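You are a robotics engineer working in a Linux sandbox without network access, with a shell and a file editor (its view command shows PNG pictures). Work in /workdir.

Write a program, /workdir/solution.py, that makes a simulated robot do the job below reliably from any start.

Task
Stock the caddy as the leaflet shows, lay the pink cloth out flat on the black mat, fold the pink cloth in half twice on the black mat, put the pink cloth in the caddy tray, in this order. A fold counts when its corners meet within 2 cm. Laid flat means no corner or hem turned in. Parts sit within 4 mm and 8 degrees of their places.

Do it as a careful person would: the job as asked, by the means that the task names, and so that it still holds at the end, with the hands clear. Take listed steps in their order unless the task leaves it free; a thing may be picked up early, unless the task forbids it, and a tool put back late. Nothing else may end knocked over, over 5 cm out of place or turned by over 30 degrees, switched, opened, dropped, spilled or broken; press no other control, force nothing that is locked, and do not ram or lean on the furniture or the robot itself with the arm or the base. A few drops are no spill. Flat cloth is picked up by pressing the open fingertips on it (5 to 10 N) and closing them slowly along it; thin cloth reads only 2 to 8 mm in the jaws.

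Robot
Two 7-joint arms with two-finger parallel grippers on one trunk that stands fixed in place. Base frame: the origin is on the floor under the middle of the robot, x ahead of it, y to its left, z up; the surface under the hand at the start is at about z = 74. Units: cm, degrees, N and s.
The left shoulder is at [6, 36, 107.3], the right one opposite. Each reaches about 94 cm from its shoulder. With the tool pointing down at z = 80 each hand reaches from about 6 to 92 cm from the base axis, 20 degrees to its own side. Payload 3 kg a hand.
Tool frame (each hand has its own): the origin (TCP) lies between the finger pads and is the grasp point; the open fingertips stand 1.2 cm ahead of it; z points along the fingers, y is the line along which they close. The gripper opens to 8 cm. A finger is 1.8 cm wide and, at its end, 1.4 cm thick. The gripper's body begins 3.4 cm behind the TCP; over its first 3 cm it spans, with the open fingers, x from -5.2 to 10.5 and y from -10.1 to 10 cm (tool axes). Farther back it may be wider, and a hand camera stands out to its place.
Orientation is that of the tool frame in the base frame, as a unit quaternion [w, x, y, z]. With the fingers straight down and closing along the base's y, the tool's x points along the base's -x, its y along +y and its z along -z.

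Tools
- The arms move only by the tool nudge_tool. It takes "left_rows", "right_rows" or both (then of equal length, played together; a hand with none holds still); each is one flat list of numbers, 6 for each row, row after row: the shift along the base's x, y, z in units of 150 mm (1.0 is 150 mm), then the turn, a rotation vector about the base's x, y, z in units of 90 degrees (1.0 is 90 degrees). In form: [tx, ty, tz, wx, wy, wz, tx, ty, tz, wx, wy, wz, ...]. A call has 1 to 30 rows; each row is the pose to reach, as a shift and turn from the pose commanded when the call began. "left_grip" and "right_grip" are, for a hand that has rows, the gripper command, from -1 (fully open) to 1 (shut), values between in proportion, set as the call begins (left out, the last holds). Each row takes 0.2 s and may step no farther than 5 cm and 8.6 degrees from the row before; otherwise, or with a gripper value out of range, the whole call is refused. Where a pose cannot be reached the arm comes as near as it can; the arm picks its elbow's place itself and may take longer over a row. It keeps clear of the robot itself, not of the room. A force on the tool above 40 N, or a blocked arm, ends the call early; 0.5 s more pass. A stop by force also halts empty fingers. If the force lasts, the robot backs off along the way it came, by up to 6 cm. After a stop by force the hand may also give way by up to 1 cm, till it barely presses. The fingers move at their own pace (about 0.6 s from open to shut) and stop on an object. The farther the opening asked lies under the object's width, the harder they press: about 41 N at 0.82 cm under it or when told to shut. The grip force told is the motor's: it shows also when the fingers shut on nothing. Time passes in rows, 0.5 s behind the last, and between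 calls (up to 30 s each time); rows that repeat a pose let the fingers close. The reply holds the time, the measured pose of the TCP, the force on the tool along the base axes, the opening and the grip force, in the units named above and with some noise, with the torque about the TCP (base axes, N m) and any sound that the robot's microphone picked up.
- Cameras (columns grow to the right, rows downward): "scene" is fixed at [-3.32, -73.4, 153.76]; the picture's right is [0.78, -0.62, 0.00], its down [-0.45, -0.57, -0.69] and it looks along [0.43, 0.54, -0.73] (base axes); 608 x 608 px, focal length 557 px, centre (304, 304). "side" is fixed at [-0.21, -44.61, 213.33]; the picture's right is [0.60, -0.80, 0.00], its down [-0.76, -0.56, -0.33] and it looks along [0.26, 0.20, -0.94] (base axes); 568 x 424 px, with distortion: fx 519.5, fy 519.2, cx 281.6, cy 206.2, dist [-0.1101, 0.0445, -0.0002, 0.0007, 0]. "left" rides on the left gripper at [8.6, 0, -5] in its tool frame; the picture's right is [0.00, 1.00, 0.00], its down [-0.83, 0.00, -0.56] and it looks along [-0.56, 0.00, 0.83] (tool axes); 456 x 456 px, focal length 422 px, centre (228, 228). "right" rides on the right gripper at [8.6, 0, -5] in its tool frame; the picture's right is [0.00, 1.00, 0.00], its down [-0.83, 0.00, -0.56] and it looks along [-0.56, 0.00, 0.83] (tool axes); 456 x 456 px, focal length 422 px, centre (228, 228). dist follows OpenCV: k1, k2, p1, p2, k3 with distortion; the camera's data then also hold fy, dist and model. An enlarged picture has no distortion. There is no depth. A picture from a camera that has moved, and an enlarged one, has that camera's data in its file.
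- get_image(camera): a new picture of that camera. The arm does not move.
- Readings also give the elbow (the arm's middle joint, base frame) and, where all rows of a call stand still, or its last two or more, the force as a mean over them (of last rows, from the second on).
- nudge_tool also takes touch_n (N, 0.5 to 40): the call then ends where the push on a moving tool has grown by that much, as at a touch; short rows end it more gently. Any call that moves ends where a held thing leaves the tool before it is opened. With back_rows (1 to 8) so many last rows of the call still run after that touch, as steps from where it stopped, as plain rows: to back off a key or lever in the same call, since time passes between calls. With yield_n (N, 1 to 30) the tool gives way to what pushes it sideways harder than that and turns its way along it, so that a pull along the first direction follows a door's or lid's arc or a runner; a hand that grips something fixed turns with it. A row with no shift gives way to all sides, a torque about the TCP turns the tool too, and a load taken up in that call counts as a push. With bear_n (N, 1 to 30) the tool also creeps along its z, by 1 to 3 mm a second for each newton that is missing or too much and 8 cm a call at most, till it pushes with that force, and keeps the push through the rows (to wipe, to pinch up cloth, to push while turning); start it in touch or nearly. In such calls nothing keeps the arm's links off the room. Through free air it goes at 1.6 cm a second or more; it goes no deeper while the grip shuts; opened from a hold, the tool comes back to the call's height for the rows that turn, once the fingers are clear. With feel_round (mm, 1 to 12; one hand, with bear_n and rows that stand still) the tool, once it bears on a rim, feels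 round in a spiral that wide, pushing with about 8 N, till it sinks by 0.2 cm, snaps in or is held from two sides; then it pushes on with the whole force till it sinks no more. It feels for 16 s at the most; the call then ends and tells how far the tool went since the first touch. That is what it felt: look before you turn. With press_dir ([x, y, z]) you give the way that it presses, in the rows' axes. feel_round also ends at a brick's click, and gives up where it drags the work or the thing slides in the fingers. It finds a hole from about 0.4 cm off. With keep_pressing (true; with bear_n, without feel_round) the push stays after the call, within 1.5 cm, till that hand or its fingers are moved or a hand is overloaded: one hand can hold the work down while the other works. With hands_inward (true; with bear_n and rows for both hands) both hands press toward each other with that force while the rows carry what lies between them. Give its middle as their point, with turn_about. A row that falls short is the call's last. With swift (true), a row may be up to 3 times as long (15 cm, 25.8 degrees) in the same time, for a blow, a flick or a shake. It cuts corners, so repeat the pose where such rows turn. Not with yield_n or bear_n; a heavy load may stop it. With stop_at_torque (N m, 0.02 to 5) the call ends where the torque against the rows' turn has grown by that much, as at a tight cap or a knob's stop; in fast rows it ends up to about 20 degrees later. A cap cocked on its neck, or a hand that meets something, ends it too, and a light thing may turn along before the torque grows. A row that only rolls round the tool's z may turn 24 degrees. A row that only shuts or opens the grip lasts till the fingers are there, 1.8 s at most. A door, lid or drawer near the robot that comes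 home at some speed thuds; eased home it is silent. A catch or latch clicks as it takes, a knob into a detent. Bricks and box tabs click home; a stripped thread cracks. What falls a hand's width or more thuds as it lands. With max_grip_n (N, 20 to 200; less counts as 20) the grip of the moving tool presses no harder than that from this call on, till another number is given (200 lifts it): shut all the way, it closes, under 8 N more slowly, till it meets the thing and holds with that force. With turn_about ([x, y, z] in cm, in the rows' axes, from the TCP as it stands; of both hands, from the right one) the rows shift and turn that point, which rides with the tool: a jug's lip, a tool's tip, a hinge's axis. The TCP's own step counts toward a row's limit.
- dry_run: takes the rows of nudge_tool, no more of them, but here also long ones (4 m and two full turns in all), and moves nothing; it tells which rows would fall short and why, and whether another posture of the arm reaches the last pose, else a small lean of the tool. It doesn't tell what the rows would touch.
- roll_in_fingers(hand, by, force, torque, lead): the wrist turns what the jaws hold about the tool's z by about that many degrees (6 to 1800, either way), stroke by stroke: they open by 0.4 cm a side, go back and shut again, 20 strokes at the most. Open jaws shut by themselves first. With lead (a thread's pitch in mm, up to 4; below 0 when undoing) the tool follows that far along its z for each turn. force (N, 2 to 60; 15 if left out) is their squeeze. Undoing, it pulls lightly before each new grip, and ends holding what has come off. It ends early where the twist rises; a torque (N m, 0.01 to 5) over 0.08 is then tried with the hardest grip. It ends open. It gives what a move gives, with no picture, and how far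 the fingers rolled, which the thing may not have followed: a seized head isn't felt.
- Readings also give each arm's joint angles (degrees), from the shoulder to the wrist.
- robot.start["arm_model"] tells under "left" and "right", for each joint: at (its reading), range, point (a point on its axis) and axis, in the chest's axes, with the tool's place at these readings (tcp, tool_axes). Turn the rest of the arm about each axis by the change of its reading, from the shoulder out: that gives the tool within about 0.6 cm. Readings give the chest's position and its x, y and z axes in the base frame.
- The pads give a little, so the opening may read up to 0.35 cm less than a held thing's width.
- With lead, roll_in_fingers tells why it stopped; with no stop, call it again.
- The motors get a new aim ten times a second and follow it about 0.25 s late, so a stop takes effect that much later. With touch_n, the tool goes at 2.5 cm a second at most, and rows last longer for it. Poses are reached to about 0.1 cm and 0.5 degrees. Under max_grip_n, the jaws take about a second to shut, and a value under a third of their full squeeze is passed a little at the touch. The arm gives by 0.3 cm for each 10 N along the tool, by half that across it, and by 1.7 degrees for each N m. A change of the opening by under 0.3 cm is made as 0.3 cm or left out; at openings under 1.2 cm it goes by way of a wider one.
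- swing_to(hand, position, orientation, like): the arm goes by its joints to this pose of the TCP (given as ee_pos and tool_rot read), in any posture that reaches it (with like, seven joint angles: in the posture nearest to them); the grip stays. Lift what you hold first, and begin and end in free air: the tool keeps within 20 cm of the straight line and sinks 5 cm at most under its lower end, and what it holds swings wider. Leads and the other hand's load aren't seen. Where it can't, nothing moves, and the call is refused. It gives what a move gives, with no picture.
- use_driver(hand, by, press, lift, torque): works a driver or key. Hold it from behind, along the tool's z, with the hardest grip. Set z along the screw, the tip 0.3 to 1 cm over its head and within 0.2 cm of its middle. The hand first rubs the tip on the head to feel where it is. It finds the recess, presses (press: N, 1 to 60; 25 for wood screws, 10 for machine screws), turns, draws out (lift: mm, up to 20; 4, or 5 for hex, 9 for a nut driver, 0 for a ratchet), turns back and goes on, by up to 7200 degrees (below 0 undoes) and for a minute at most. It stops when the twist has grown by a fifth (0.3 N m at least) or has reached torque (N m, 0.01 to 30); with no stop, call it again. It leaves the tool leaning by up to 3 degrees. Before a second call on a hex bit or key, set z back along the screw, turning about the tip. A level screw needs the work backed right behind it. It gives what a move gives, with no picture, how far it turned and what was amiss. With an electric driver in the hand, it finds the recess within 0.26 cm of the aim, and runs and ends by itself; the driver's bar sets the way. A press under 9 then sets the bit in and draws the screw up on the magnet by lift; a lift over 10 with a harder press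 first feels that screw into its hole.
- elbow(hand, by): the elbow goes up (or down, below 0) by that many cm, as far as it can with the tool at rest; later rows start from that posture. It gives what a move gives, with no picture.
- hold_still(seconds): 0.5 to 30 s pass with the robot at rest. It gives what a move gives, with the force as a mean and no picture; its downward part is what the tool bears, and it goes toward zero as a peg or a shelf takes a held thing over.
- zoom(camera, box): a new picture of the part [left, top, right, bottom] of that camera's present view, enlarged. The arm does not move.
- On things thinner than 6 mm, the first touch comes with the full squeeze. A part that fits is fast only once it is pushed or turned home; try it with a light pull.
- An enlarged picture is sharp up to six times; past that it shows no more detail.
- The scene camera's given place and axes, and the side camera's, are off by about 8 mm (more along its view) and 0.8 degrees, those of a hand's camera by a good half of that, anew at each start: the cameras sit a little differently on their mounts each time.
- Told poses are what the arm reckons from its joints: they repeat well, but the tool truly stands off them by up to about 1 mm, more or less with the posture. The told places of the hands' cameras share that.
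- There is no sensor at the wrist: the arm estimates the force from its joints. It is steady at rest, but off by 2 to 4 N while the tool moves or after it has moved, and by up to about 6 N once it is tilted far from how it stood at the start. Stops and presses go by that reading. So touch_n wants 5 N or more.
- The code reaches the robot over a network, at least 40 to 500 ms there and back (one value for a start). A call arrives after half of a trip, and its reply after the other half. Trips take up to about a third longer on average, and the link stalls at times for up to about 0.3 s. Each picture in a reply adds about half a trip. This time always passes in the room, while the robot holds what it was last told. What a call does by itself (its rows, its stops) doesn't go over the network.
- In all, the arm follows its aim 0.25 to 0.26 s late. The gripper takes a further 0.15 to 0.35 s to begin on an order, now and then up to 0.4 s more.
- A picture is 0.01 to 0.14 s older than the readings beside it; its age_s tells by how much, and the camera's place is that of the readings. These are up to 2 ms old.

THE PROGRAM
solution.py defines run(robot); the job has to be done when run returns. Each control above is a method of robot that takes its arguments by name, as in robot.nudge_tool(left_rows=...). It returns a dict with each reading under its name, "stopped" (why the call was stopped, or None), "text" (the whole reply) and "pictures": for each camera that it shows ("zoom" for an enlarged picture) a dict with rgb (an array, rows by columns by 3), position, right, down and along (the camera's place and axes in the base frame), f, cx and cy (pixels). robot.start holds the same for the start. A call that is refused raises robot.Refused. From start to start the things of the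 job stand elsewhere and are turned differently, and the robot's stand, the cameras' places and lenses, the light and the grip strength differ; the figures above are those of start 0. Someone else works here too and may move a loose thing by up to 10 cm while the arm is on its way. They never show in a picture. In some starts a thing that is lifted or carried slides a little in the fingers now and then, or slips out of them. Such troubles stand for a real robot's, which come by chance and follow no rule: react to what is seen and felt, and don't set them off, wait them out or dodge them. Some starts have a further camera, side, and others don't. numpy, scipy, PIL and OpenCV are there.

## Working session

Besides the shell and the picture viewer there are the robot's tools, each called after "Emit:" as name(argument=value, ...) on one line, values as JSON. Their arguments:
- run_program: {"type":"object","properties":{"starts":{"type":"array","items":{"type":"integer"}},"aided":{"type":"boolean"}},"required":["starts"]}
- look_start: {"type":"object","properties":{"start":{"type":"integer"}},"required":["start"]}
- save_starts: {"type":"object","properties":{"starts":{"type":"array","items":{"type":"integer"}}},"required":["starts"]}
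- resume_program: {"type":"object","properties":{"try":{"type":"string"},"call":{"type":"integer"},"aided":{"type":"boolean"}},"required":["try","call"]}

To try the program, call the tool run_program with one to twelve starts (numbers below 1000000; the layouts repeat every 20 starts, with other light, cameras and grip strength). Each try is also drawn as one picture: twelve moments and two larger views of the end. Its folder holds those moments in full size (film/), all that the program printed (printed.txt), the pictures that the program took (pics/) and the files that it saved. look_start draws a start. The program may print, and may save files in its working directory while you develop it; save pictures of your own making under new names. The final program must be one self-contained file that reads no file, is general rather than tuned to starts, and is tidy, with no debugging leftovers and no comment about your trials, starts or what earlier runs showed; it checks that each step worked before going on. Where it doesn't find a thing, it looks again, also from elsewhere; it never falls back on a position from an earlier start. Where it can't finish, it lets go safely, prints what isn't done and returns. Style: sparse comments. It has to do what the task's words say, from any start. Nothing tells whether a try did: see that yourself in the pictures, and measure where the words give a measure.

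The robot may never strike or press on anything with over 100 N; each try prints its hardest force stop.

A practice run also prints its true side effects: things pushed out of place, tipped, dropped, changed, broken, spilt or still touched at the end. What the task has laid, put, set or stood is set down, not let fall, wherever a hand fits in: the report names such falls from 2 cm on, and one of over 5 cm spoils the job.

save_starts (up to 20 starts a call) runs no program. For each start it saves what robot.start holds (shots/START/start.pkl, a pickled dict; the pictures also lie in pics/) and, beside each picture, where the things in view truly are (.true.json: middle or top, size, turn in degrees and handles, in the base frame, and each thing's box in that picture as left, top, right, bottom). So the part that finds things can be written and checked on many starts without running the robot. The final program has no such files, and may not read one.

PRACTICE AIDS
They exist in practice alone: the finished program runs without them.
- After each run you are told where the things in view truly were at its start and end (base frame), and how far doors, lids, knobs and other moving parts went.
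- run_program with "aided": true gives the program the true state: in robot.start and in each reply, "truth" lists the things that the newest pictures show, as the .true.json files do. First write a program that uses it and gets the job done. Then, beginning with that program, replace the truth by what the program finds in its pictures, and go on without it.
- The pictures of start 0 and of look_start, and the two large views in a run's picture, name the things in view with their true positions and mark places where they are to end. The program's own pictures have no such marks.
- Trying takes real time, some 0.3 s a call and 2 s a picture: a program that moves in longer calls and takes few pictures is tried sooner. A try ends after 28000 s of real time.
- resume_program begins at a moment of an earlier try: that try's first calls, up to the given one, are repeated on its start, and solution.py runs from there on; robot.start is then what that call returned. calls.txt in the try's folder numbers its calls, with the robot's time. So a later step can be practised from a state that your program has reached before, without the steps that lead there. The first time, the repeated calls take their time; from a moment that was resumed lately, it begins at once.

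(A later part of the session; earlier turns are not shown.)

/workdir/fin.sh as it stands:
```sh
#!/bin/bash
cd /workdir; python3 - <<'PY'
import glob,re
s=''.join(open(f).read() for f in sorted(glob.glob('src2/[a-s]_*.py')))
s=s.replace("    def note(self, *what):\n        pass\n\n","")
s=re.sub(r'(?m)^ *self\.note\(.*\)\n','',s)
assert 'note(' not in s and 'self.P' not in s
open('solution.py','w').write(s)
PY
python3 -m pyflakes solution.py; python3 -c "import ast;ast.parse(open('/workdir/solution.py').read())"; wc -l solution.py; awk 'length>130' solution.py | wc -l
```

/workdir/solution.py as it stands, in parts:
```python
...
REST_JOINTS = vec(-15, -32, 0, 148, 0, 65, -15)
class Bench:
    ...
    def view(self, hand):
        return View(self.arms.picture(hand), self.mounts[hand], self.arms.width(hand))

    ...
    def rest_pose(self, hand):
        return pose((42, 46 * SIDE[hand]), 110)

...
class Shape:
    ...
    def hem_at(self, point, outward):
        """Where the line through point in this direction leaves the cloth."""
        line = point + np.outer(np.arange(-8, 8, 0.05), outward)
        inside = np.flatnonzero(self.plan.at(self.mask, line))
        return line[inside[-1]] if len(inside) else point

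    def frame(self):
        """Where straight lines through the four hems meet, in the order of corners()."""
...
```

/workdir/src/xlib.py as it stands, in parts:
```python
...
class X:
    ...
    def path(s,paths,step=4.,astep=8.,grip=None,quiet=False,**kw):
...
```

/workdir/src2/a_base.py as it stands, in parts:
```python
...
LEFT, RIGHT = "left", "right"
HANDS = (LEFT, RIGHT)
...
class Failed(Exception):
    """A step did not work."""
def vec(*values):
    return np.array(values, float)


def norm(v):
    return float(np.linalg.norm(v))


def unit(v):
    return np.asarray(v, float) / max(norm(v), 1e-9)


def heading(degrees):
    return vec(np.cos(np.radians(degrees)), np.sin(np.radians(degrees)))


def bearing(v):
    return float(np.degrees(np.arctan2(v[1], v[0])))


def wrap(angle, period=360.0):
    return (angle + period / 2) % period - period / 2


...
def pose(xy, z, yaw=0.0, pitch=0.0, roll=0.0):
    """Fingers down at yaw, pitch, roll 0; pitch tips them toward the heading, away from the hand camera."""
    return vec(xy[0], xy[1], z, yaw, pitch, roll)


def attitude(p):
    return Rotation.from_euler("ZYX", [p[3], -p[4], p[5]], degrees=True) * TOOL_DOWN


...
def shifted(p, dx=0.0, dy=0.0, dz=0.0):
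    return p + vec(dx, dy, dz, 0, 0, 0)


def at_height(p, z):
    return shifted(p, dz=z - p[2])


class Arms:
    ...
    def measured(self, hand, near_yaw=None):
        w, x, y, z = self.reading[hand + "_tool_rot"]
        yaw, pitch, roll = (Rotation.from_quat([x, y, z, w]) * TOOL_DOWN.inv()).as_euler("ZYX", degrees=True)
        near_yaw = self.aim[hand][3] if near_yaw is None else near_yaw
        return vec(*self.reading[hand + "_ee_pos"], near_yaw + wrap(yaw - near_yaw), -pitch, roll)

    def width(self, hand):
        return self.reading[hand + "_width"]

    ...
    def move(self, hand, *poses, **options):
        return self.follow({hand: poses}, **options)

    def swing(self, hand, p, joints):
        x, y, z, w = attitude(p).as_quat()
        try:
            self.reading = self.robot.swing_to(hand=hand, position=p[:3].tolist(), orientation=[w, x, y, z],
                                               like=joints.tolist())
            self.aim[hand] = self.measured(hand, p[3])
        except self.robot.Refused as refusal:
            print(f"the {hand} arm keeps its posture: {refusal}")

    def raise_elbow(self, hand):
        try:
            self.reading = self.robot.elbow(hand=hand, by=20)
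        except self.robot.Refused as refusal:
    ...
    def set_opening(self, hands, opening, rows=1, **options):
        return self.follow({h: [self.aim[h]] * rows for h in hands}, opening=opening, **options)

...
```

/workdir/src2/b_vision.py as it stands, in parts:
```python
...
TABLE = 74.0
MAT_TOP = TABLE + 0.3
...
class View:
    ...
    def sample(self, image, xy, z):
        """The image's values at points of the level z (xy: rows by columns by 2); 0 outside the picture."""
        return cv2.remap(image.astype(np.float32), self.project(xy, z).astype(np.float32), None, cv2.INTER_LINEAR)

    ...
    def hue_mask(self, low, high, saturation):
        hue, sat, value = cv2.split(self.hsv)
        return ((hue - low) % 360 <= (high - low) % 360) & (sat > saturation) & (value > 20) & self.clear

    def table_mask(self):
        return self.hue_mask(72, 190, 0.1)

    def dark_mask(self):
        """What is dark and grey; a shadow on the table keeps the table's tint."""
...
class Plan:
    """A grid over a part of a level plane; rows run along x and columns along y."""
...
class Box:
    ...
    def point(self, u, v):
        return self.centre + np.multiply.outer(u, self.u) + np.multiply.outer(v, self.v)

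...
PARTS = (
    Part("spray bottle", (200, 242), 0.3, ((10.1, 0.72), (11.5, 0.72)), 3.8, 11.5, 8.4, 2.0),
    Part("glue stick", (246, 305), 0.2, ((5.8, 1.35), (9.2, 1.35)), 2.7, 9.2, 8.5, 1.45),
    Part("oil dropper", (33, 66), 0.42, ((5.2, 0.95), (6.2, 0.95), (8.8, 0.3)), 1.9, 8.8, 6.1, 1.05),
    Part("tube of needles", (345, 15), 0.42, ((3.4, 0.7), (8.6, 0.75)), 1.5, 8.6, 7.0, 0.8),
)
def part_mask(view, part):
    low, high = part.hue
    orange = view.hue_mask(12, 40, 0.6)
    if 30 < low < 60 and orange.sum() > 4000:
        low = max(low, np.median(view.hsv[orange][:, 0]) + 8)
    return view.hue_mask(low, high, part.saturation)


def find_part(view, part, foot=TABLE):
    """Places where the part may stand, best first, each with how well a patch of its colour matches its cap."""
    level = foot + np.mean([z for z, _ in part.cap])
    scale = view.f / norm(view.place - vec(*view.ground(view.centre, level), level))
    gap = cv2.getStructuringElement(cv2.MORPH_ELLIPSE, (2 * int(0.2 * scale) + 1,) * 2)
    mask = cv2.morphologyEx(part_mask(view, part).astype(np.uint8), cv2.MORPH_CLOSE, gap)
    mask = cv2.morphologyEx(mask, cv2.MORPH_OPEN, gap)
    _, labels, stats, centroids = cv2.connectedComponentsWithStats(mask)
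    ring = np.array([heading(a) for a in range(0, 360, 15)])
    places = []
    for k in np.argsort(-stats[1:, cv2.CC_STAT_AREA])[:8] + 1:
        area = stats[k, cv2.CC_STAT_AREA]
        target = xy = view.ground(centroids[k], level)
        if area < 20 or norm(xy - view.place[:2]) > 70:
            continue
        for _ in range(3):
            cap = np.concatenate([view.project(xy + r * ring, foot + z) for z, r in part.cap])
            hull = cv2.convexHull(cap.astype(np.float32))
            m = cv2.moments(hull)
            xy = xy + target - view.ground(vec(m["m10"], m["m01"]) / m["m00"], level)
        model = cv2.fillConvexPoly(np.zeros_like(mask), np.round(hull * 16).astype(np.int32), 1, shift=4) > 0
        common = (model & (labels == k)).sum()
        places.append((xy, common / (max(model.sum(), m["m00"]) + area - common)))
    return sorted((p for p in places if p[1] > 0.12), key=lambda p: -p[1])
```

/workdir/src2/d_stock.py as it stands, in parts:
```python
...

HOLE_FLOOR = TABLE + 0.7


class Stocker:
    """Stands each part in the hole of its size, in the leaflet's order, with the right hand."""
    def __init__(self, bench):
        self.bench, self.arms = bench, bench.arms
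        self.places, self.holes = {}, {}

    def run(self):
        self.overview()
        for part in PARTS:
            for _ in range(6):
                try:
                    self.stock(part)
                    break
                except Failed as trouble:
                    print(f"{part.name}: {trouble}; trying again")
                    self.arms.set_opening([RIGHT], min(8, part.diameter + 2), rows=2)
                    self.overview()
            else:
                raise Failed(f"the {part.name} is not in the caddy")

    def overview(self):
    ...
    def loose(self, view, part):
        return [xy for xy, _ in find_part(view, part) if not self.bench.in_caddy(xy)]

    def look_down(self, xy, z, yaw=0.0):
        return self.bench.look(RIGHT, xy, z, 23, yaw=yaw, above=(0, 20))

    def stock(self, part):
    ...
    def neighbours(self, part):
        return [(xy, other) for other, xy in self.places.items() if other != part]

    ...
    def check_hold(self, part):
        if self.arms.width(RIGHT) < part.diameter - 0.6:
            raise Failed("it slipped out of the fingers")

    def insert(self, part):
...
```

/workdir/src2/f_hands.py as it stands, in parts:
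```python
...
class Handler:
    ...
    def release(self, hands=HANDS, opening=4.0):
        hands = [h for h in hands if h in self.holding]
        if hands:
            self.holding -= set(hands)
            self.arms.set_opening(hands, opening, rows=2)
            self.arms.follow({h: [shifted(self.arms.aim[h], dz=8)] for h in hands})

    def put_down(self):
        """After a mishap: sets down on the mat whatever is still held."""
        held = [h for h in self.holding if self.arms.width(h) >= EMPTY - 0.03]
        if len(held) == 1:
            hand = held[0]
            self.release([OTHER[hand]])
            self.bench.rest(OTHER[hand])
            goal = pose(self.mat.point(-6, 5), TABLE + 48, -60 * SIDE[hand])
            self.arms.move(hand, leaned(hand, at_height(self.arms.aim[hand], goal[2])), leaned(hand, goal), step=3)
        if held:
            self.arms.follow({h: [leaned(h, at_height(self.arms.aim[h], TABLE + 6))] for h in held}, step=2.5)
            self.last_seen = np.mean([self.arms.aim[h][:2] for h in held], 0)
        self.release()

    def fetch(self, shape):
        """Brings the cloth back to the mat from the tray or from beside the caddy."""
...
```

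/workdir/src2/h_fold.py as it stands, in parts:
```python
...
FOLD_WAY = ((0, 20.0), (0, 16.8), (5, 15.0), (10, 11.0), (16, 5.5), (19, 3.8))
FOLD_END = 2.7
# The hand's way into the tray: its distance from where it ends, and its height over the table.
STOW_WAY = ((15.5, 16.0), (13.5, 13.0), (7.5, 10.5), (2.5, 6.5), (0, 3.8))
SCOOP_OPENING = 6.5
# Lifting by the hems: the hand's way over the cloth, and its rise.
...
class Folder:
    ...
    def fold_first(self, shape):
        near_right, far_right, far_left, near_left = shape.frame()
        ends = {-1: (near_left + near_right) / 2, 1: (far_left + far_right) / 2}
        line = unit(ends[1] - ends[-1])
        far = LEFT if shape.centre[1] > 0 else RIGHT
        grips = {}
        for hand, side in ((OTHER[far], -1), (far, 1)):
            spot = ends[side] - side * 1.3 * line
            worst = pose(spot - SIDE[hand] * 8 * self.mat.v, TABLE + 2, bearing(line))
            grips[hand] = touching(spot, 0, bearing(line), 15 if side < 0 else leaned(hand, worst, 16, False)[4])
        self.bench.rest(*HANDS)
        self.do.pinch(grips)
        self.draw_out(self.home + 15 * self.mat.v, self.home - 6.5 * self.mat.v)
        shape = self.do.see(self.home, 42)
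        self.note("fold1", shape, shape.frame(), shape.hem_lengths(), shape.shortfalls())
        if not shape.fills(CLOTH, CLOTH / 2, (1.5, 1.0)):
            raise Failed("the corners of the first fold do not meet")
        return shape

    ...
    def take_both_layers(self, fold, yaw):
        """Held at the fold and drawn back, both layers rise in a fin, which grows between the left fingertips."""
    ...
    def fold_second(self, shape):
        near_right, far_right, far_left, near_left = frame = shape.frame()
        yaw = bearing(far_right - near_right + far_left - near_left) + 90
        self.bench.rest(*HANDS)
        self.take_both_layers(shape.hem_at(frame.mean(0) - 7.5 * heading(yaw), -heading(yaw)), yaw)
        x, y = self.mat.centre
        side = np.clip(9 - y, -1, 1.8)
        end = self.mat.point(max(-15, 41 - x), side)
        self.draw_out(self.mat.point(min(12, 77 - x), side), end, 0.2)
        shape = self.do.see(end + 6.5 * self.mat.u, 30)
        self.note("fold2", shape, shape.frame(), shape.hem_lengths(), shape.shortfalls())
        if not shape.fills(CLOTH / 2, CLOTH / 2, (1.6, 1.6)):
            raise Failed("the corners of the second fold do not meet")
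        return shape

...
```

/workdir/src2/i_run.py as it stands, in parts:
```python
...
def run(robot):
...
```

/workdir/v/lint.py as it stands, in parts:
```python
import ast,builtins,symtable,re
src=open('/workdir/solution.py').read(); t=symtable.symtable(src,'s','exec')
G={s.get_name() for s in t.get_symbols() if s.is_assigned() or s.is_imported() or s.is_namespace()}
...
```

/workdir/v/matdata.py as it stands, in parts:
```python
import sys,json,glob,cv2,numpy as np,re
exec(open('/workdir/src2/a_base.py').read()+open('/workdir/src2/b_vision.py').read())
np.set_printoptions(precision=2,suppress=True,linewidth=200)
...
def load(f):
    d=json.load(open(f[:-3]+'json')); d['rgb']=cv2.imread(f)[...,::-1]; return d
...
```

```bash
cd /workdir && for s in 160 161 162 163 164 165 166 168 169 170 171 172; do echo "== $s"; grep -E "fold1|fold2|tray|END|feel|probe|press" runs/111_start$s/log.txt | sed -E 's/^(\[[0-9]+\] [0-9]+ [a-z0-9]+).*\|/\1/' | cut -c1-230 | tail -6; done
```

```text
== 160
[354] 774 probe ([[41.1, -37.6, 74.8], [43.9, -39.0, 74.7], [42.1, -39.2, 74.7], [41.4, -38.6, 75.9]], 0.27, 76.7, [1.5, 3.1])
[359] 780 probe ([[41.0, -37.7, 74.8], [43.8, -39.1, 74.7], [42.0, -39.2, 74.7], [41.4, -38.6, 75.9]], 0.27, 76.6, [1.5, 3.1])
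[364] 786 probe ([[41.1, -37.7, 75.1], [43.9, -39.1, 74.7], [42.1, -39.2, 74.8], [41.8, -39.1, 76.6]], 0.27, 76.6, [1.8, 3.2])
[369] 792 probe ([[41.0, -37.7, 74.8], [43.9, -39.1, 74.8], [42.1, -39.2, 74.7], [40.9, -38.4, 75.3]], 0.27, 76.6, [1.6, 3.2])
[374] 801 tray ([[41.1, -37.7, 74.8], [43.9, -39.0, 74.8], [42.1, -39.2, 74.8], [41.2, -38.8, 76.2]], 0.27, 76.7, [1.8, 3.1])
END 807.3
== 161
[287] 613 probe ([[53.0, -36.7, 74.7], [52.8, -38.0, 74.7], [51.7, -38.0, 75.1], [53.2, -36.4, 74.8]], 0.28, 76.8, [1.2, 2.2])
[292] 619 probe ([[53.0, -36.7, 74.7], [52.8, -38.0, 74.7], [51.7, -37.9, 75.1], [53.2, -36.3, 74.8]], 0.28, 76.8, [1.2, 2.2])
[297] 625 probe ([[52.9, -36.7, 74.8], [52.8, -38.0, 74.8], [51.7, -37.9, 75.1], [53.1, -36.3, 74.9]], 0.28, 76.8, [1.1, 2.1])
[302] 632 probe ([[52.9, -36.7, 74.8], [52.8, -38.0, 74.7], [51.7, -38.0, 74.7], [53.1, -36.3, 74.8]], 0.28, 76.8, [1.1, 2.2])
[307] 640 tray ([[53.0, -36.7, 74.8], [52.8, -38.0, 74.8], [51.7, -38.0, 75.0], [53.2, -36.3, 75.1]], 0.28, 76.8, [1.1, 2.3])
END 647.9
== 162
[301] 674 probe ([[57.9, -22.7, 74.9], [57.7, -23.1, 75.1], [58.5, -23.7, 74.7], [59.1, -22.6, 74.8]], 0.26, 77.7, [1.1, 1.5])
[306] 680 probe ([[57.8, -22.7, 74.8], [57.7, -23.0, 75.2], [58.5, -23.6, 74.7], [59.1, -22.5, 74.7]], 0.26, 77.7, [1.1, 1.6])
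[311] 686 probe ([[57.9, -22.7, 75.1], [57.8, -23.0, 75.3], [58.6, -23.6, 74.8], [59.2, -22.6, 74.8]], 0.26, 77.7, [1.1, 1.5])
[316] 693 probe ([[57.9, -22.7, 75.0], [57.7, -23.0, 75.1], [58.5, -23.7, 74.7], [59.1, -22.6, 74.9]], 0.26, 77.7, [1.1, 1.5])
[321] 702 tray ([[58.0, -22.7, 74.8], [57.8, -23.0, 74.9], [58.5, -23.6, 74.8], [59.1, -22.6, 74.8]], 0.26, 77.7, [0.9, 1.4])
END 709.8
== 163
[156] 357 probe ([[65.7, 19.1, 74.4], [65.8, 19.2, 74.7], [65.6, 19.5, 75.1], [64.6, 19.0, 74.3]], 0.26, 76.0, [0.5, 1.4])
[161] 364 probe ([[65.7, 19.1, 74.3], [65.9, 19.3, 74.4], [65.8, 19.6, 74.5], [64.6, 19.0, 74.3]], 0.26, 76.0, [0.3, 1.4])
[166] 370 probe ([[65.7, 19.1, 74.4], [65.9, 19.3, 74.8], [65.8, 19.6, 75.1], [64.6, 19.0, 74.3]], 0.26, 76.0, [0.5, 1.6])
[171] 376 probe ([[65.7, 19.1, 74.4], [65.9, 19.4, 74.8], [65.7, 19.7, 75.1], [64.6, 19.0, 74.3]], 0.26, 76.0, [0.5, 1.5])
PRINT not done: fold the cloth twice; put the cloth in the tray @388
END 388.5
== 164
[253] 527 probe ([[57.7, -22.8, 74.8], [57.7, -22.6, 75.0], [57.5, -22.9, 76.0], [57.6, -23.5, 74.8]], 0.27, 76.3, [0.7, 1.3])
[258] 534 probe ([[57.7, -22.8, 74.8], [57.8, -22.6, 74.8], [57.9, -22.7, 76.1], [57.6, -23.5, 74.7]], 0.27, 76.3, [0.7, 1.6])
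[263] 540 probe ([[57.7, -22.8, 74.9], [57.9, -22.6, 75.8], [58.4, -23.0, 76.9], [57.6, -23.5, 74.9]], 0.27, 76.9, [0.9, 2.2])
[268] 546 probe ([[57.8, -22.9, 74.8], [57.8, -22.6, 75.0], [57.4, -22.9, 75.3], [57.7, -23.5, 74.7]], 0.27, 76.2, [0.6, 1.0])
[273] 555 tray ([[57.6, -22.9, 75.0], [57.8, -22.6, 75.7], [57.6, -22.9, 76.4], [57.6, -23.6, 74.9]], 0.27, 76.4, [0.8, 1.7])
END 563.6
== 165
[322] 694 probe ([[47.5, -12.5, 74.8], [46.6, -13.1, 75.2], [46.5, -13.5, 75.5], [47.4, -12.8, 74.7]], 0.27, 76.6, [0.5, 1.6])
[327] 700 probe ([[47.4, -12.5, 74.8], [46.5, -13.1, 75.1], [46.4, -13.5, 75.4], [47.3, -12.8, 74.7]], 0.27, 76.6, [0.5, 1.5])
[332] 706 probe ([[47.5, -12.5, 74.9], [46.6, -13.1, 75.4], [46.5, -13.5, 75.6], [47.4, -12.8, 74.8]], 0.27, 76.6, [0.5, 1.6])
[337] 711 probe ([[47.5, -12.5, 74.9], [46.6, -13.1, 75.0], [46.4, -13.5, 75.0], [47.4, -12.7, 74.8]], 0.27, 76.6, [0.4, 1.5])
[342] 720 tray ([[47.5, -12.5, 74.9], [46.6, -13.1, 75.1], [46.4, -13.5, 75.2], [47.4, -12.8, 74.8]], 0.27, 76.6, [0.5, 1.5])
END 731.4
== 166
[248] 483 probe ([[52.5, -42.4, 74.8], [51.2, -42.3, 74.8], [50.9, -42.8, 74.8], [52.5, -43.0, 74.7]], 0.28, 76.6, [0.6, 1.6])
[253] 488 probe ([[52.4, -42.4, 74.8], [51.1, -42.4, 74.7], [50.8, -42.8, 74.8], [52.4, -43.0, 74.7]], 0.28, 76.6, [0.6, 1.6])
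[258] 494 probe ([[52.4, -42.4, 74.9], [51.1, -42.4, 75.1], [50.9, -42.9, 75.3], [52.5, -43.0, 74.7]], 0.28, 76.6, [0.6, 1.7])
[263] 500 probe ([[52.4, -42.4, 75.0], [51.1, -42.4, 75.0], [50.9, -42.9, 75.0], [52.5, -43.0, 74.8]], 0.28, 76.6, [0.6, 1.6])
[268] 509 tray ([[52.4, -42.4, 74.9], [51.2, -42.4, 75.3], [50.9, -42.8, 75.3], [52.5, -43.0, 74.8]], 0.28, 76.6, [0.6, 1.7])
END 514.7
== 168
[278] 552 probe ([[51.8, -24.0, 74.8], [51.1, -24.5, 74.8], [51.1, -25.1, 75.6], [52.3, -25.2, 74.7]], 0.26, 78.2, [1.0, 1.5])
[283] 558 probe ([[51.8, -24.0, 74.8], [51.1, -24.6, 74.9], [51.0, -25.1, 75.3], [52.3, -25.3, 74.7]], 0.26, 78.1, [0.9, 1.4])
[288] 564 probe ([[51.9, -24.0, 75.1], [51.1, -24.5, 75.1], [51.0, -25.1, 75.5], [52.3, -25.2, 74.8]], 0.26, 78.1, [0.9, 1.5])
[293] 570 probe ([[51.8, -24.0, 74.8], [51.0, -24.5, 74.9], [51.1, -25.1, 75.8], [52.2, -25.2, 74.7]], 0.26, 78.1, [1.1, 1.6])
[299] 580 tray ([[51.8, -24.0, 75.1], [51.2, -24.4, 74.8], [50.9, -25.1, 75.3], [52.3, -25.2, 74.8]], 0.26, 78.1, [0.9, 1.5])
END 594.8
== 169
[104] 238 fold1 ([[36.2, 15.2, 74.4], [36.5, 15.4, 74.4], [66.0, 15.6, 75.4], [64.5, 14.1, 75.1]], 0.52, 75.6, [2.1, 29.8])
PRINT not done: fold the cloth twice; put the cloth in the tray @414
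END 413.6
== 170
[322] 849 probe ([[47.1, -23.2, 75.0], [46.6, -24.0, 74.8], [46.8, -22.7, 74.8], [46.9, -22.7, 74.9]], 0.26, 76.0, [0.5, 1.3])
[327] 857 probe ([[47.2, -23.2, 75.0], [46.7, -24.0, 74.8], [46.8, -22.7, 74.8], [46.9, -22.7, 74.8]], 0.26, 76.0, [0.6, 1.3])
[332] 865 probe ([[47.2, -23.2, 75.5], [46.7, -24.0, 74.8], [46.8, -22.7, 75.2], [46.9, -22.7, 75.4]], 0.26, 76.0, [0.6, 1.4])
[337] 873 probe ([[47.1, -23.1, 75.2], [46.7, -23.9, 74.7], [46.8, -22.6, 74.9], [46.9, -22.7, 75.1]], 0.26, 76.0, [0.5, 1.3])
[342] 883 tray ([[47.1, -23.2, 75.4], [46.7, -23.9, 74.8], [46.9, -22.7, 74.8], [46.9, -22.7, 75.0]], 0.26, 76.0, [0.7, 1.2])
END 896.9
== 171
[270] 589 probe ([[47.3, -32.7, 74.8], [47.2, -32.3, 74.8], [46.2, -33.1, 75.1], [47.3, -33.7, 74.7]], 0.27, 76.8, [1.0, 1.4])
[275] 595 probe ([[47.2, -32.7, 74.7], [47.2, -32.3, 74.8], [46.2, -33.1, 75.1], [47.3, -33.7, 74.7]], 0.28, 76.8, [1.0, 1.4])
[280] 602 probe ([[47.3, -32.7, 74.8], [47.2, -32.3, 75.0], [46.2, -33.1, 75.2], [47.4, -33.7, 74.7]], 0.28, 76.7, [1.0, 1.4])
[285] 608 probe ([[47.4, -32.7, 74.8], [47.2, -32.3, 75.1], [46.2, -33.1, 74.9], [47.4, -33.7, 74.7]], 0.28, 76.7, [1.0, 1.5])
[290] 618 tray ([[47.3, -32.7, 74.9], [47.2, -32.3, 75.1], [46.2, -33.1, 74.9], [47.4, -33.7, 74.8]], 0.27, 76.8, [1.0, 1.4])
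END 629.4
== 172
END 507.9
```

```bash
cd /workdir && cat > v/off.py <<'E'
import glob,re,numpy as np,ast
np.set_printoptions(precision=1,suppress=True,linewidth=220,sign='+')
A={k:[] for k in('f1','f2','mat','tray0','tray')}
for d in sorted(glob.glob('runs/11[01]_*')+glob.glob('runs/10[789]_*')):
    try: L=open(d+'/log.txt').read().split('\n')
    except: continue
    rows=[]
    for l in L:
        m=re.match(r'\[\d+\] (\d+) (\w+) .*\| (\(\[\[.*)$',l)
        if m: rows.append((m[2],np.array(ast.literal_eval(m[3])[0])))
    i1=[i for i,r in enumerate(rows) if r[0]=='fold1']
    if not i1: continue
    i=i1[-1]
    flat=[r[1] for r in rows[:i] if r[0] in('away','drawn','brushed')]
    if not flat: continue
    f=flat[-1]; c=f[:,:2]-f[:,:2].mean(0)
    idx=[np.argmax(c@v) for v in((-1,-1),(-1,1),(1,-1),(1,1))]  # NR NL FR FL
    rest=rows[i:]
    f2=[r[1] for r in rest if r[0]=='fold2']; tr=[r[1] for r in rest if r[0]=='tray']
    def rel(q): q=q[idx]; return (q-q.mean(0))[:,:2]
    def sp(q): return np.linalg.norm(q[:,None]-q,axis=2).max()
    q=rows[i][1][idx]; s=f'{d[5:]} f1 near{q[0,:2]-q[1,:2]} far{q[2,:2]-q[3,:2]}'
    A['f1'].append(np.r_[q[0,:2]-q[1,:2],q[2,:2]-q[3,:2]])
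    if f2 and sp(f2[-1])<3.5: s+=f' MAT {sp(f2[-1]):.1f} {rel(f2[-1]).ravel()}'; A['mat'].append(rel(f2[-1]).ravel())
    if tr and sp(tr[-1])<3.5: s+=f' TRAY {sp(tr[-1]):.1f} {rel(tr[-1]).ravel()}'; A['tray'].append(rel(tr[-1]).ravel())
    print(s)
np.set_printoptions(precision=2)
for k,v in A.items():
    if v: print(k,len(v),np.median(v,0),np.std(v,0))
E
python3 v/off.py
```

```text
109_start133 f1 near[-0.3 -0.3] far[-1.8 -1.6] MAT 3.3 [-1.  +0.5 -0.3 +0.8 +1.1 -2.  +0.1 +0.7] TRAY 2.9 [+0.7 +0.7 +1.1 +0.  -1.8 -0.4 +0.1 -0.4]
109_start134 f1 near[+0.6 -2. ] far[+0.9 +0.7] TRAY 3.2 [-0.2 +0.9 +0.2 +0.8 +0.4 +0.4 -0.3 -2. ]
109_start135 f1 near[-0.7 -0.5] far[+0.  -0.3] MAT 1.5 [-0.6 +0.2 +0.4 +0.6 -0.5 -0.5 +0.6 -0.3] TRAY 1.5 [+0.5 +0.5 -0.  -0.4 -0.6 +0.5 +0.2 -0.8]
109_start136 f1 near[-0.8 -0.6] far[-0.5 -0.2]
109_start137 f1 near[-0.5 -0.1] far[-0.1 -0.5]
109_start138 f1 near[-0.9 +0.9] far[+0.1 +0. ] MAT 3.1 [-0.5 +0.3 +0.6 -1.  -0.3 +0.2 +0.3 +0.7]
109_start139 f1 near[-0.3 -0.3] far[-0.3 -0.4]
109_start141 f1 near[+0.  -0.5] far[+0.1 -0.2]
109_start142 f1 near[-0.4 -0.5] far[+0.6 +0. ]
109_start144 f1 near[-0.8 -0.8] far[-0.2 -0.3]
110_start145 f1 near[-0.5 -0.3] far[-0.2 -0.2]
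110_start146 f1 near[-0.3 -0.1] far[-0.1 -0.4] MAT 1.0 [-0.2 +0.4 -0.  +0.3 -0.2 -0.5 +0.4 -0.2] TRAY 2.7 [+0.6 +0.6 +0.5 -0.1 -0.8 -0.3 -0.1 -0.1]
110_start147 f1 near[-0.3 -0.2] far[-0.4 -0.1] MAT 2.0 [-0.4 +0.6 -0.2 +0.4 -0.4 -0.5 +1.  -0.4] TRAY 2.0 [+0.6 +0.6 +0.4 -0.1 -0.8 +0.8 -0.3 -1.1]
110_start148 f1 near[-0.2 -0.4] far[+0.5 +0.2] MAT 2.7 [-0.6 -0.  -0.6 +0.5 -0.5 +0.4 +1.7 -0.9]
110_start149 f1 near[-0.2 -0.4] far[-0.2 -0.2] MAT 1.2 [-0.3 +0.2 +0.1 +0.5 -0.1 -0.4 +0.2 -0.2] TRAY 1.8 [+0.5 -0.1 +0.6 -0.5 -0.6 +0.4 -0.5 +0.2]
110_start150 f1 near[-0.1 -0.1] far[-0.3 -0.3] MAT 3.2 [-0.5 -1.2 -0.5 -1.4 +0.4 +1.1 +0.6 +1.6]
110_start151 f1 near[-0.6 -0.2] far[-2.9 -3.1] MAT 1.0 [-0.4 -0.  +0.1 +0.2 -0.3 -0.2 +0.6 +0.1] TRAY 1.5 [+0.  +0.6 +0.1 -0.  -0.1 +0.4 -0.1 -0.9]
110_start152 f1 near[-0.5 -0.5] far[-0.2 -0.4] MAT 1.4 [-0.3 +0.3 +0.2 +0.4 -0.4 -0.6 +0.5 -0.2]
110_start153 f1 near[-0.1 -0.2] far[-1.3 -1.4] MAT 2.3 [-0.5 +0.6 -0.6 +0.4 +0.8 -1.2 +0.2 +0.1] TRAY 1.6 [+0.1 +0.1 -0.1 +0.2 -0.2 +0.1 +0.1 -0.5]
110_start154 f1 near[-0.9 -0.3] far[-0.4 -0.3] MAT 1.3 [-0.4 +0.1 +0.2 +0.1 -0.3 -0.5 +0.7 +0.4] TRAY 2.1 [+0.5 +0.5 +0.2 +0.4 -0.8 +0.5 +0.2 -1.4]
110_start155 f1 near[-0.3 -0.2] far[-0.3 -0.5] MAT 2.4 [-0.5 +0.  +0.4 +0.8 -0.8 -1.1 +0.8 +0.2] TRAY 2.4 [+0.3 +0.2 +0.8 -0.7 -0.9 +1.  -0.2 -0.5]
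110_start156 f1 near[+0.1 -0.2] far[+0.4 -0.2]
111_start160 f1 near[-0.1 -1.4] far[+0.8 +0.4] MAT 2.2 [+0.7 -0.5 -1.2 +0.  +0.8 +0.6 -0.2 -0.3] TRAY 3.1 [+1.8 -0.3 +0.  -0.5 -1.  +1.  -0.9 -0.1]
111_start161 f1 near[-0.3 -0.2] far[-0.2 -0.4] MAT 2.1 [+0.6 -0.3 -1.  +0.2 +0.9 -0.6 -0.6 +0.8] TRAY 2.3 [+0.3 +0.5 +0.1 -0.8 +0.5 +1.  -1.  -0.8]
111_start162 f1 near[-0.2 -0.5] far[+0.4 +0. ] MAT 1.3 [+0.1 -0.6 -0.7 -0.2 +0.4 +0.5 +0.2 +0.2] TRAY 1.4 [+0.8 +0.4 +0.2 -0.6 -0.3 +0.3 -0.5 -0. ]
111_start163 f1 near[-0.5 -0.3] far[-0.1 -0.4] MAT 1.3 [+0.3 -0.  -0.8 -0.2 +0.4 -0.1 +0.2 +0.3]
111_start164 f1 near[+0.  -0.3] far[+0.3 -0.3] MAT 1.3 [+0.1 +0.  -0.5 -0.4 +0.3 +0.  +0.  +0.3] TRAY 1.7 [-0.  +0.1 -0.  -0.6 +0.1 +0.4 -0.  +0.1]
111_start165 f1 near[-0.4 -0.4] far[-0.1 -0.5] MAT 1.4 [+0.2 -0.4 -0.3 -0.5 +0.2 +0.2 -0.1 +0.7] TRAY 1.5 [+0.5 +0.5 +0.4 +0.2 -0.4 -0.1 -0.6 -0.5]
111_start166 f1 near[-0.9 +0.3] far[-0.1 -0.3] MAT 1.3 [+0.2 -0.1 -0.9 -0.1 +0.3 +0.1 +0.3 +0.2] TRAY 1.7 [+0.6 +0.3 +0.7 -0.3 -0.6 +0.3 -0.9 -0.1]
111_start168 f1 near[-0.6 -0.5] far[+0.2 -0.2] MAT 1.5 [+0.3 -0.1 -0.9 -0.1 +0.5 +0.1 +0.2 +0.2] TRAY 1.5 [+0.2 +0.7 +0.7 -0.5 -0.4 +0.3 -0.7 -0.4]
111_start169 f1 near[-0.3 -0.2] far[-1.5 -1.5]
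111_start170 f1 near[-0.4 -0.7] far[+0.1 -0.5] MAT 1.5 [+0.3 -0.2 -1.  +0.  +0.5 -0.2 +0.1 +0.4] TRAY 1.2 [+0.  +0.4 -0.2 -0.8 +0.  +0.4 +0.2 -0.1]
111_start171 f1 near[-1.  -0.2] far[-0.5 +0.5] MAT 1.7 [+0.1 -0.1 -1.1 +0.1 +0.6 -0.2 +0.3 +0.3] TRAY 1.4 [+0.3 +0.2 +0.4 -0.8 +0.2 +0.7 -0.8 -0.1]
f1 33 [-0.3 -0.3 -0.1 -0.3] [+0.33 +0.45 +0.74 +0.67]
mat 23 [-0.27 -0.   -0.47 +0.08 +0.32 -0.22 +0.27 +0.23] [+0.42 +0.41 +0.53 +0.53 +0.52 +0.65 +0.44 +0.49]
tray 19 [+0.45 +0.47 +0.18 -0.35 -0.38 +0.4  -0.27 -0.43] [+0.42 +0.29 +0.34 +0.43 +0.54 +0.38 +0.39 +0.54]
```

```bash
cd /workdir && cat > v/opt.py <<'E'
import subprocess,re,numpy as np,itertools
out=subprocess.run(['python3','v/off.py'],capture_output=True,text=True).stdout
D={'MAT':[],'TRAY':[]};G={'MAT':[],'TRAY':[]}
for l in out.split('\n'):
    for k in D:
        m=re.search(k+r' [\d.]+ \[(.*?)\]',l)
        if m:
            q=np.array(m[1].split(),float).reshape(4,2)
            if k=='TRAY': q=np.c_[q[:,1],-q[:,0]]
            (D if l.startswith('111') else G)[k].append(q)
def sp(Q,fx,fy,ly):
    Q=np.array(Q)+np.array([[0,0],[0,ly],[fx,fy],[fx,fy+ly]])
    return np.linalg.norm(Q[:,:,None]-Q[:,None],axis=3).max((1,2))
R=[]
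for p in itertools.product(np.arange(-1,.5,.1),np.arange(-1.2,.4,.1),np.arange(-.5,.3,.1)):
    R.append((sp(D['MAT'],*p).mean()+1.5*sp(D['TRAY'],*p).mean()+.5*sp(G['TRAY'],*p).mean(),p))
R.sort(key=lambda r:r[0])
np.set_printoptions(precision=1,linewidth=200,suppress=True)
for p in [(0,0,0),R[0][1],R[5][1],(-.3,-.5,-.2)]:
    print(np.array(p),'mat',sp(D['MAT'],*p),'tray',sp(D['TRAY'],*p),'old',sp(G['TRAY'],*p), [round(sp(x,*p).mean(),2) for x in (D['MAT'],D['TRAY'],G['TRAY'])])
E
python3 v/opt.py; cat src2/e_shape.py | sed -n 1,109p; ls shots | head -30; python3 -c "
import json,glob
f=glob.glob('shots/0/pics/*scene.true.json')[0]
for t in json.load(open(f)): print(t)
" | cut -c1-300
```

```text
[0 0 0] mat [2.1 2.1 1.3 1.2 0.9 1.2 1.2 1.4 1.5 1.7] tray [3.1 2.3 1.4 1.  1.5 1.6 1.4 1.2 1.5] old [2.9 2.9 1.5 1.7 2.  1.5 1.5 0.7 2.1 2.4] [np.float64(1.47), np.float64(1.67), np.float64(1.93)]
[-0.3 -0.6 -0.2] mat [1.9 2.  0.9 1.2 0.8 0.7 1.1 1.2 1.3 1.6] tray [2.4 2.2 1.1 0.9 1.3 1.  1.4 1.3 1.2] old [2.6 3.3 1.7 1.4 2.  1.  1.9 1.3 2.3 1.9] [np.float64(1.27), np.float64(1.42), np.float64(1.94)]
[-0.2 -0.6 -0.2] mat [1.9 2.1 0.9 1.2 0.8 0.6 1.1 1.2 1.4 1.7] tray [2.5 2.2 1.1 0.9 1.2 1.  1.4 1.2 1.3] old [2.6 3.2 1.6 1.4 2.  1.1 1.8 1.2 2.2 2. ] [np.float64(1.3), np.float64(1.43), np.float64(1.91)]
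[-0.3 -0.5 -0.2] mat [1.9 1.9 0.9 1.2 0.8 0.7 1.1 1.2 1.3 1.5] tray [2.5 2.2 1.1 0.8 1.4 1.1 1.4 1.2 1.2] old [2.7 3.3 1.6 1.5 2.  1.1 1.9 1.2 2.2 2. ] [np.float64(1.27), np.float64(1.43), np.float64(1.95)]


# ---------------------------------------------------------------- the cloth in pictures

CLOTH = 30.0
CLOTH_LEVEL = MAT_TOP + 0.1
PINCH_OPENING = 4.5


def pink_mask(view):
    red, green, blue = cv2.split(view.smooth)
    excess, share = red - green, (red - green) / (red + green + 8)
    pink = view.hue_mask(295, 358, 0.14) & (excess > 14)
    if pink.sum() < 200:
        return np.zeros_like(pink)
    nearby = cv2.dilate(excess, np.ones((7, 7), np.uint8))
    coloured = cv2.dilate((share > 0.55 * np.median(share[pink])).astype(np.uint8), np.ones((5, 5), np.uint8)) > 0
    return coloured & (excess > np.maximum(0.3 * nearby, 7)) & (blue > 0.93 * green) & view.clear


class Shape:
    """The cloth's outline as one view shows it."""

    def __init__(self, view, level=CLOTH_LEVEL):
        self.view = view
        self.plan = plan = Plan(view.ground(view.centre, level), 42, 0.1)
        outlines = plan.outlines(plan.opened(view.sample(pink_mask(view), plan.xy, level) > 0.5, 0.1))
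        self.area = signed_area(outlines[0]) if outlines else 0.0
        if self.area < 15:
            return
        self.outline = outlines[0]
        self.mask = plan.filled(self.outline)
        self.depth = cv2.distanceTransform(self.mask, cv2.DIST_L2, 5) * plan.cell
        self.centre = plan.xy[self.mask > 0].mean(0)
        self.in_view = cv2.erode(view.sees(plan.xy, level).astype(np.uint8), plan.disc(0.5))
        self.whole = plan.at(self.in_view, self.outline).all()

    def extreme(self, direction):
        along = self.outline @ unit(direction)
        return self.outline[along > along.max() - 0.12].mean(0)

    def inward(self, tip, radius=6.0):
        near = (self.mask > 0) & (np.linalg.norm(self.plan.xy - tip, axis=2) < radius)
        return bearing(self.plan.xy[near].mean(0) - tip)

    def tips(self):
        """The outline's pointed places, those that stick out most first."""
        points = self.outline
        ahead, behind = np.roll(points, -35, 0) - points, np.roll(points, 35, 0) - points
        angle = np.degrees(np.arctan2(cross(ahead, behind), (ahead * behind).sum(1))) % 360
        sharp = np.flatnonzero((angle == ndimage.minimum_filter1d(angle, 50, mode="wrap")) & (angle < 135))
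        reach = {k: norm(points[k] - self.centre) + 0.3 * points[k][1] - max(angle[k] - 95, 0) / 8 for k in sharp}
        return [points[k] for k in sorted(reach, key=reach.get, reverse=True)] + [self.centre]

    def room(self, spots, yaw):
        """How far inside the outline the edges of both open fingertips come down, for a pinch at each spot."""
        return np.array([self.plan.at(self.depth, spots + side * (PINCH_OPENING / 2 + 0.5) * heading(yaw + 90)
                                      + edge * heading(yaw)) for side in (-1, 1) for edge in (-0.45, 0.45)])

    def pinch_near(self, tip, yaw):
        """The place near tip where both fingertips come down on cloth, or astride a narrow end."""
        spots = Plan(tip, 6, 0.15).xy.reshape(-1, 2)
        middle, distance = self.plan.at(self.depth, spots), np.linalg.norm(spots - tip, axis=1)
        cost = np.abs(distance - 3.3) + 5 * np.maximum(distance - 4.2, 0) - 1.5 * np.minimum(middle, 1.5)
        return spots[np.argmin(cost + 1.5 * np.maximum(0.4 - self.room(spots, yaw), 0).sum(0))]

    def pinch_inside(self, corner, yaw):
        """The place nearest to the corner where both fingertips are well on the cloth."""
        spots = Plan(corner, 9, 0.1).xy.reshape(-1, 2)
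        short = np.maximum(0.9 - self.room(spots, yaw).min(0), 0)
        return spots[np.argmin(np.linalg.norm(spots - corner, axis=1) + 30 * short)]

    def corners(self, box):
        """The outermost points toward the box's near right, far right, far left and near left."""
        return np.array([self.extreme(a * box.u + b * box.v) for a, b in ((-1, -1), (1, -1), (1, 1), (-1, 1))])

    def hem_at(self, point, outward):
        """Where the line through point in this direction leaves the cloth."""
        line = point + np.outer(np.arange(-8, 8, 0.05), outward)
        inside = np.flatnonzero(self.plan.at(self.mask, line))
        return line[inside[-1]] if len(inside) else point

    def frame(self):
        """Where straight lines through the four hems meet, in the order of corners()."""
        box = Box.around(self.outline)
        points, normals, levels = self.outline - box.centre, [], []
        for normal, _, half in box.sides():
            tangent = vec(-normal[1], normal[0])
            hem = points[(np.abs(points @ tangent) < 0.7 * half) & (points @ normal > 0)]
            slope, level = np.polyfit(hem @ tangent, hem @ normal, 1) if len(hem) > 9 else (0, 0)
            normals.append(normal - slope * tangent)
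            levels.append(level)
        return np.array([box.centre + np.linalg.lstsq([normals[k], normals[k + 1]], [levels[k], levels[k + 1]], rcond=None)[0]
                         for k in (-2, -1, 0, 1)])

    def hem_lengths(self):
        """Of the right, far, left and near hem."""
        frame = self.frame()
        return np.linalg.norm(np.roll(frame, -1, 0) - frame, axis=1)

    def shortfalls(self):
        """How far the cloth stays short of each corner of its frame."""
        return np.array([0.0 if self.plan.at(self.mask, c) else np.linalg.norm(self.outline - c, axis=1).min()
                         for c in self.frame()])

    def fills(self, length, width, tolerances):
        """Whether the cloth makes a rectangle of this length (along x) and width."""
        errors = np.abs(self.hem_lengths() - (length, width, length, width))
        return bool((errors < np.tile(tolerances, 2)).all() and abs(self.area / (length * width) - 1) < 0.12)
0
1
10
107
11
12
13
14
15
16
17
18
19
2
20
21
22
23
24
25
26
27
28
29
3
30
31
32
33
34
time_s
things
```

```bash
cd /workdir && cp -r src2 v/src2_112 && python3 - <<'E'
import re
def sub(f,a,b):
    s=open('src2/'+f).read(); assert s.count(a)==1,(f,a,s.count(a)); open('src2/'+f,'w').write(s.replace(a,b))
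sub('a_base.py','''    def swing(self, hand, p, joints):
        x, y, z, w''','''    def swing(self, hand, p, joints):
        """Goes by the joints, in the posture nearest to these. Returns whether the arm could."""
        x, y, z, w''')
sub('a_base.py','''            self.aim[hand] = self.measured(hand, p[3])
        except self.robot.Refused as refusal:
            print(f"the {hand} arm keeps its posture: {refusal}")
''','''        except self.robot.Refused as refusal:
            print(f"the {hand} arm keeps its posture: {refusal}")
            return False
        self.aim[hand] = self.measured(hand, p[3])
        return not self.reading["stopped"]
''')
open('src2/b_vision.py','a').write('''

def find_lying(view, part):
    """The middle of the part and the bearing of its cap, if it lies on its side under the camera."""
    plan, level, collar = Plan(view.place[:2], 16, 0.125), TABLE + part.diameter / 2, part.cap[0][0]
    ground = view.table_mask() | view.dark_mask() | view.hue_mask(8, 42, 0.5) | ~view.clear
    colour = view.sample(part_mask(view, part), plan.xy, level)
    thing = np.maximum(colour, view.sample(~ground, plan.xy, level))
    offsets, turns, scores = Plan((0, 0), 7.5, plan.cell).xy, np.arange(0, 360, 4), []
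    for turn in turns:
        along, across = offsets @ heading(turn) + part.height / 2, np.abs(offsets @ heading(turn + 90))
        radius = np.where(along < collar, part.diameter / 2, np.interp(along, *zip(*part.cap)))
        outside = np.maximum(across - radius, np.maximum(-along, along - part.height))
        regions = ((outside < 0) & (along > collar), (outside < 0) & (np.abs(along - collar + 0.6) < 0.4),
                   outside < 0, np.abs(outside - 0.5) < 0.35)
        cap, under_cap, body, rim = (region / region.sum() for region in regions)
        scores.append(cv2.filter2D(colour, -1, cap - under_cap) + cv2.filter2D(thing, -1, body - rim))
    scores = np.array(scores) * (np.linalg.norm(plan.xy - view.place[:2], axis=2) < 9)
    turn, row, column = np.unravel_index(scores.argmax(), scores.shape)
    return (plan.xy[row, column], float(turns[turn])) if scores.max() > 1.25 else None
''')
sub('d_stock.py','''        for part in PARTS:
            for _ in range(6):
                try:
                    self.stock(part)
                    break
                except Failed as trouble:
                    print(f"{part.name}: {trouble}; trying again")
                    self.arms.set_opening([RIGHT], min(8, part.diameter + 2), rows=2)
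                    self.overview()
            else:
                raise Failed(f"the {part.name} is not in the caddy")
''','''        tries = dict.fromkeys(PARTS, 0)
        while self.waiting:
            part = self.waiting[0]
            try:
                if tries[part] == 0 or self.see_to_fallen(part):
                    self.stock(part)
                    self.waiting.remove(part)
            except Failed as trouble:
                tries[part] += 1
                print(f"{part.name}: {trouble}")
                self.arms.set_opening([RIGHT], min(8, part.diameter + 2), rows=2)
                self.bench.rest(RIGHT)
                if tries[part] == 7:
                    raise Failed(f"the {part.name} is not in the caddy")
                self.overview()
''')
sub('d_stock.py','''        self.places, self.holes = {}, {}
''','''        self.places, self.holes = {}, {}
        self.waiting, self.put_off = list(PARTS), set()
''')
open('src2/d_stock.py','a').write('''
    def lying(self, part):
        """The middle of the part and the bearing of its cap, if two views agree that it lies on its side."""
        for xy in self.loose(self.last_overview, part)[:3]:
            first = find_lying(self.look_down(xy, TABLE + 9), part)
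            second = first and find_lying(self.look_down(first[0], TABLE + 5), part)
            if second and norm(first[0] - second[0]) < 1 and abs(wrap(first[1] - second[1])) < 15:
                return second
        return None

    def see_to_fallen(self, part):
        """Stands the part up if it has fallen. Returns False if the parts that stand around it have to go first."""
        found = self.lying(part)
        if not found:
            return True
        in_the_way = [other for xy, other in self.neighbours(part) if other in self.waiting and norm(xy - found[0]) < 16]
        if in_the_way and part not in self.put_off:
            self.put_off.add(part)
            self.waiting.remove(part)
            self.waiting.insert(max(map(self.waiting.index, in_the_way)) + 1, part)
            return False
        self.stand_up(part, *found)
        self.overview()
        return True

    def stand_up(self, part, middle, turn):
        """Takes the lying part crosswise, tips the hand by a quarter turn and sets the part on the mat."""
        grasp = pose(middle + (WAIST - part.height / 2) * heading(turn), TABLE + max(part.diameter / 2, 1.55), turn + 180, 15)
        self.arms.set_opening([RIGHT], part.diameter + 2.5)
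        if not self.arms.swing(RIGHT, at_height(grasp, TABLE + 22), REST_JOINTS):
            raise Failed("it lies out of reach")
        self.arms.move(RIGHT, at_height(grasp, TABLE + 7), step=2.0)
        if self.arms.move(RIGHT, grasp, step=0.4, touch_n=6):
            self.arms.move(RIGHT, shifted(self.arms.aim[RIGHT], dz=0.3))
        self.arms.set_opening([RIGHT], 0, rows=3)
        if abs(self.arms.width(RIGHT) - part.diameter) > 0.5:
            raise Failed(f"the jaws closed to {self.arms.width(RIGHT)} cm")
        self.arms.move(RIGHT, at_height(grasp, TABLE + 22), step=2.5)
        self.check_hold(part)
        mat = self.bench.mat
        spot = mat.point(np.clip(62 - mat.centre[0], -10, 10), -2)
        uprights = [pose(spot, TABLE + 24, mat.yaw + 180 + aside, -75) for aside in (10, 30, -10)]
        upright = next((p for p in uprights if self.arms.swing(RIGHT, p, REST_JOINTS)), None)
        if upright is None:
            self.arms.move(RIGHT, shifted(grasp, dz=0.3), step=1.0, touch_n=6)
            raise Failed("the hand could not be tipped")
        self.check_hold(part)
        self.arms.move(RIGHT, at_height(upright, MAT_TOP + WAIST + 2), step=2.0)
        if self.arms.move(RIGHT, at_height(upright, MAT_TOP + WAIST - 1), step=0.2, touch_n=5):
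            self.arms.move(RIGHT, shifted(self.arms.aim[RIGHT], dz=0.1))
        self.arms.set_opening([RIGHT], part.diameter + 2.5, rows=3)
        back = shifted(self.arms.aim[RIGHT], *-6 * attitude(upright).apply([0, 0, 1]))
        self.arms.move(RIGHT, back, at_height(back, TABLE + 28), step=2.5)
        self.arms.swing(RIGHT, self.bench.rest_pose(RIGHT), REST_JOINTS)
''')
sub('d_stock.py','HOLE_FLOOR = TABLE + 0.7\n','HOLE_FLOOR = TABLE + 0.7\n# How far from its foot a lying part is taken.\nWAIST = 5.6\n')
sub('f_hands.py','''            self.last_seen = np.mean([self.arms.aim[h][:2] for h in held], 0)
        self.release()
''','''            self.last_seen = np.mean([self.arms.aim[h][:2] for h in held], 0)
        self.release()
        self.bench.rest(*HANDS)
''')
sub('h_fold.py','''            spot = ends[side] - side * 1.3 * line
''','''            spot = ends[side] - side * 1.3 * line + FIRST_FOLD_SHIFT * self.mat.v
''')
sub('h_fold.py','''        yaw = bearing(far_right - near_right + far_left - near_left) + 90
        self.bench.rest(*HANDS)
        self.take_both_layers(shape.hem_at(frame.mean(0) - 7.5 * heading(yaw), -heading(yaw)), yaw)
''','''        ahead = unit(far_right - near_right + far_left - near_left)
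        across = vec(-ahead[1], ahead[0])
        fold = shape.hem_at(frame.mean(0) - 7.5 * across + SECOND_FOLD_SHIFT * ahead, -across)
        self.bench.rest(*HANDS)
        self.take_both_layers(fold, bearing(across) + SECOND_FOLD_SKEW)
''')
sub('h_fold.py','FOLD_END = 2.7\n','''FOLD_END = 2.7
# The upper layers creep as the cloth is drawn out and lifted; the fold lines are set off by as much the other way.
FIRST_FOLD_SHIFT, SECOND_FOLD_SHIFT, SECOND_FOLD_SKEW = 0.1, 0.38, 1.0
''')
E
./fin.sh; python3 v/lint.py | grep -v "unused local"
cat > v/tl.py <<'E'
import sys,json,glob,time,numpy as np
from PIL import Image
sys.path.insert(0,'.')
src=open('solution.py').read().replace("    return (plan.xy[row, column], float(turns[turn])) if scores.max() > 1.25 else None","    return plan.xy[row, column].round(1), float(turns[turn]), round(float(scores.max()),2)")
S={}; exec(src,S)
for n in ('051','053','056','058','072','074','077','092','094','099','101','103','087'):
    f=f'runs/112_start203/pics/{n}_right'; p=json.load(open(f+'.json')); p['rgb']=np.array(Image.open(f+'.png'))
    v=S['View'](p,np.zeros(6)); t=time.time()
    print(n,v.place.round(1),[S['find_lying'](v,q) for q in S['PARTS']],round((time.time()-t)/4,2),[[x.round(1).tolist() for x,_ in S['find_part'](v,S['PARTS'][1])]])
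E
python3 v/tl.py | sed 's/array//g'
```

```text
1500 solution.py
0
Still running in the background as job /tmp/bash_jobs.1000/34f1931897be (pid 17908).
python3.13: No module named pyflakes
```

```bash
cd /workdir; cat /tmp/bash_jobs.1000/34f1931897be/stdout; ps aux --sort=-%cpu | head -5 | cut -c1-200; kill -- -$(cat /tmp/bash_jobs.1000/34f1931897be/pid); timeout 20 python3 -c "
import cv2,numpy as np,time
a=np.random.rand(257,257).astype('f'); k=np.random.rand(121,121)
t=time.time(); cv2.filter2D(a,-1,k); print(time.time()-t)
t=time.time(); cv2.filter2D(a,-1,k.astype('f')); print(time.time()-t)
from scipy import signal
t=time.time(); signal.fftconvolve(a,k[::-1,::-1].astype('f'),'same'); print(time.time()-t)
"
```

```text
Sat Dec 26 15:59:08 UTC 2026
1500 solution.py
0
USER       PID %CPU %MEM    VSZ   RSS TTY      STAT START   TIME COMMAND
agent    17948 20.0  0.1   7112  4236 ?        R    16:08   0:00 ps aux --sort=-%cpu
root        43  0.5  0.0      0     0 ?        SN   Dec25   6:44 [khugepaged]
0.02867746353149414
0.033110857009887695
0.01246786117553711
```

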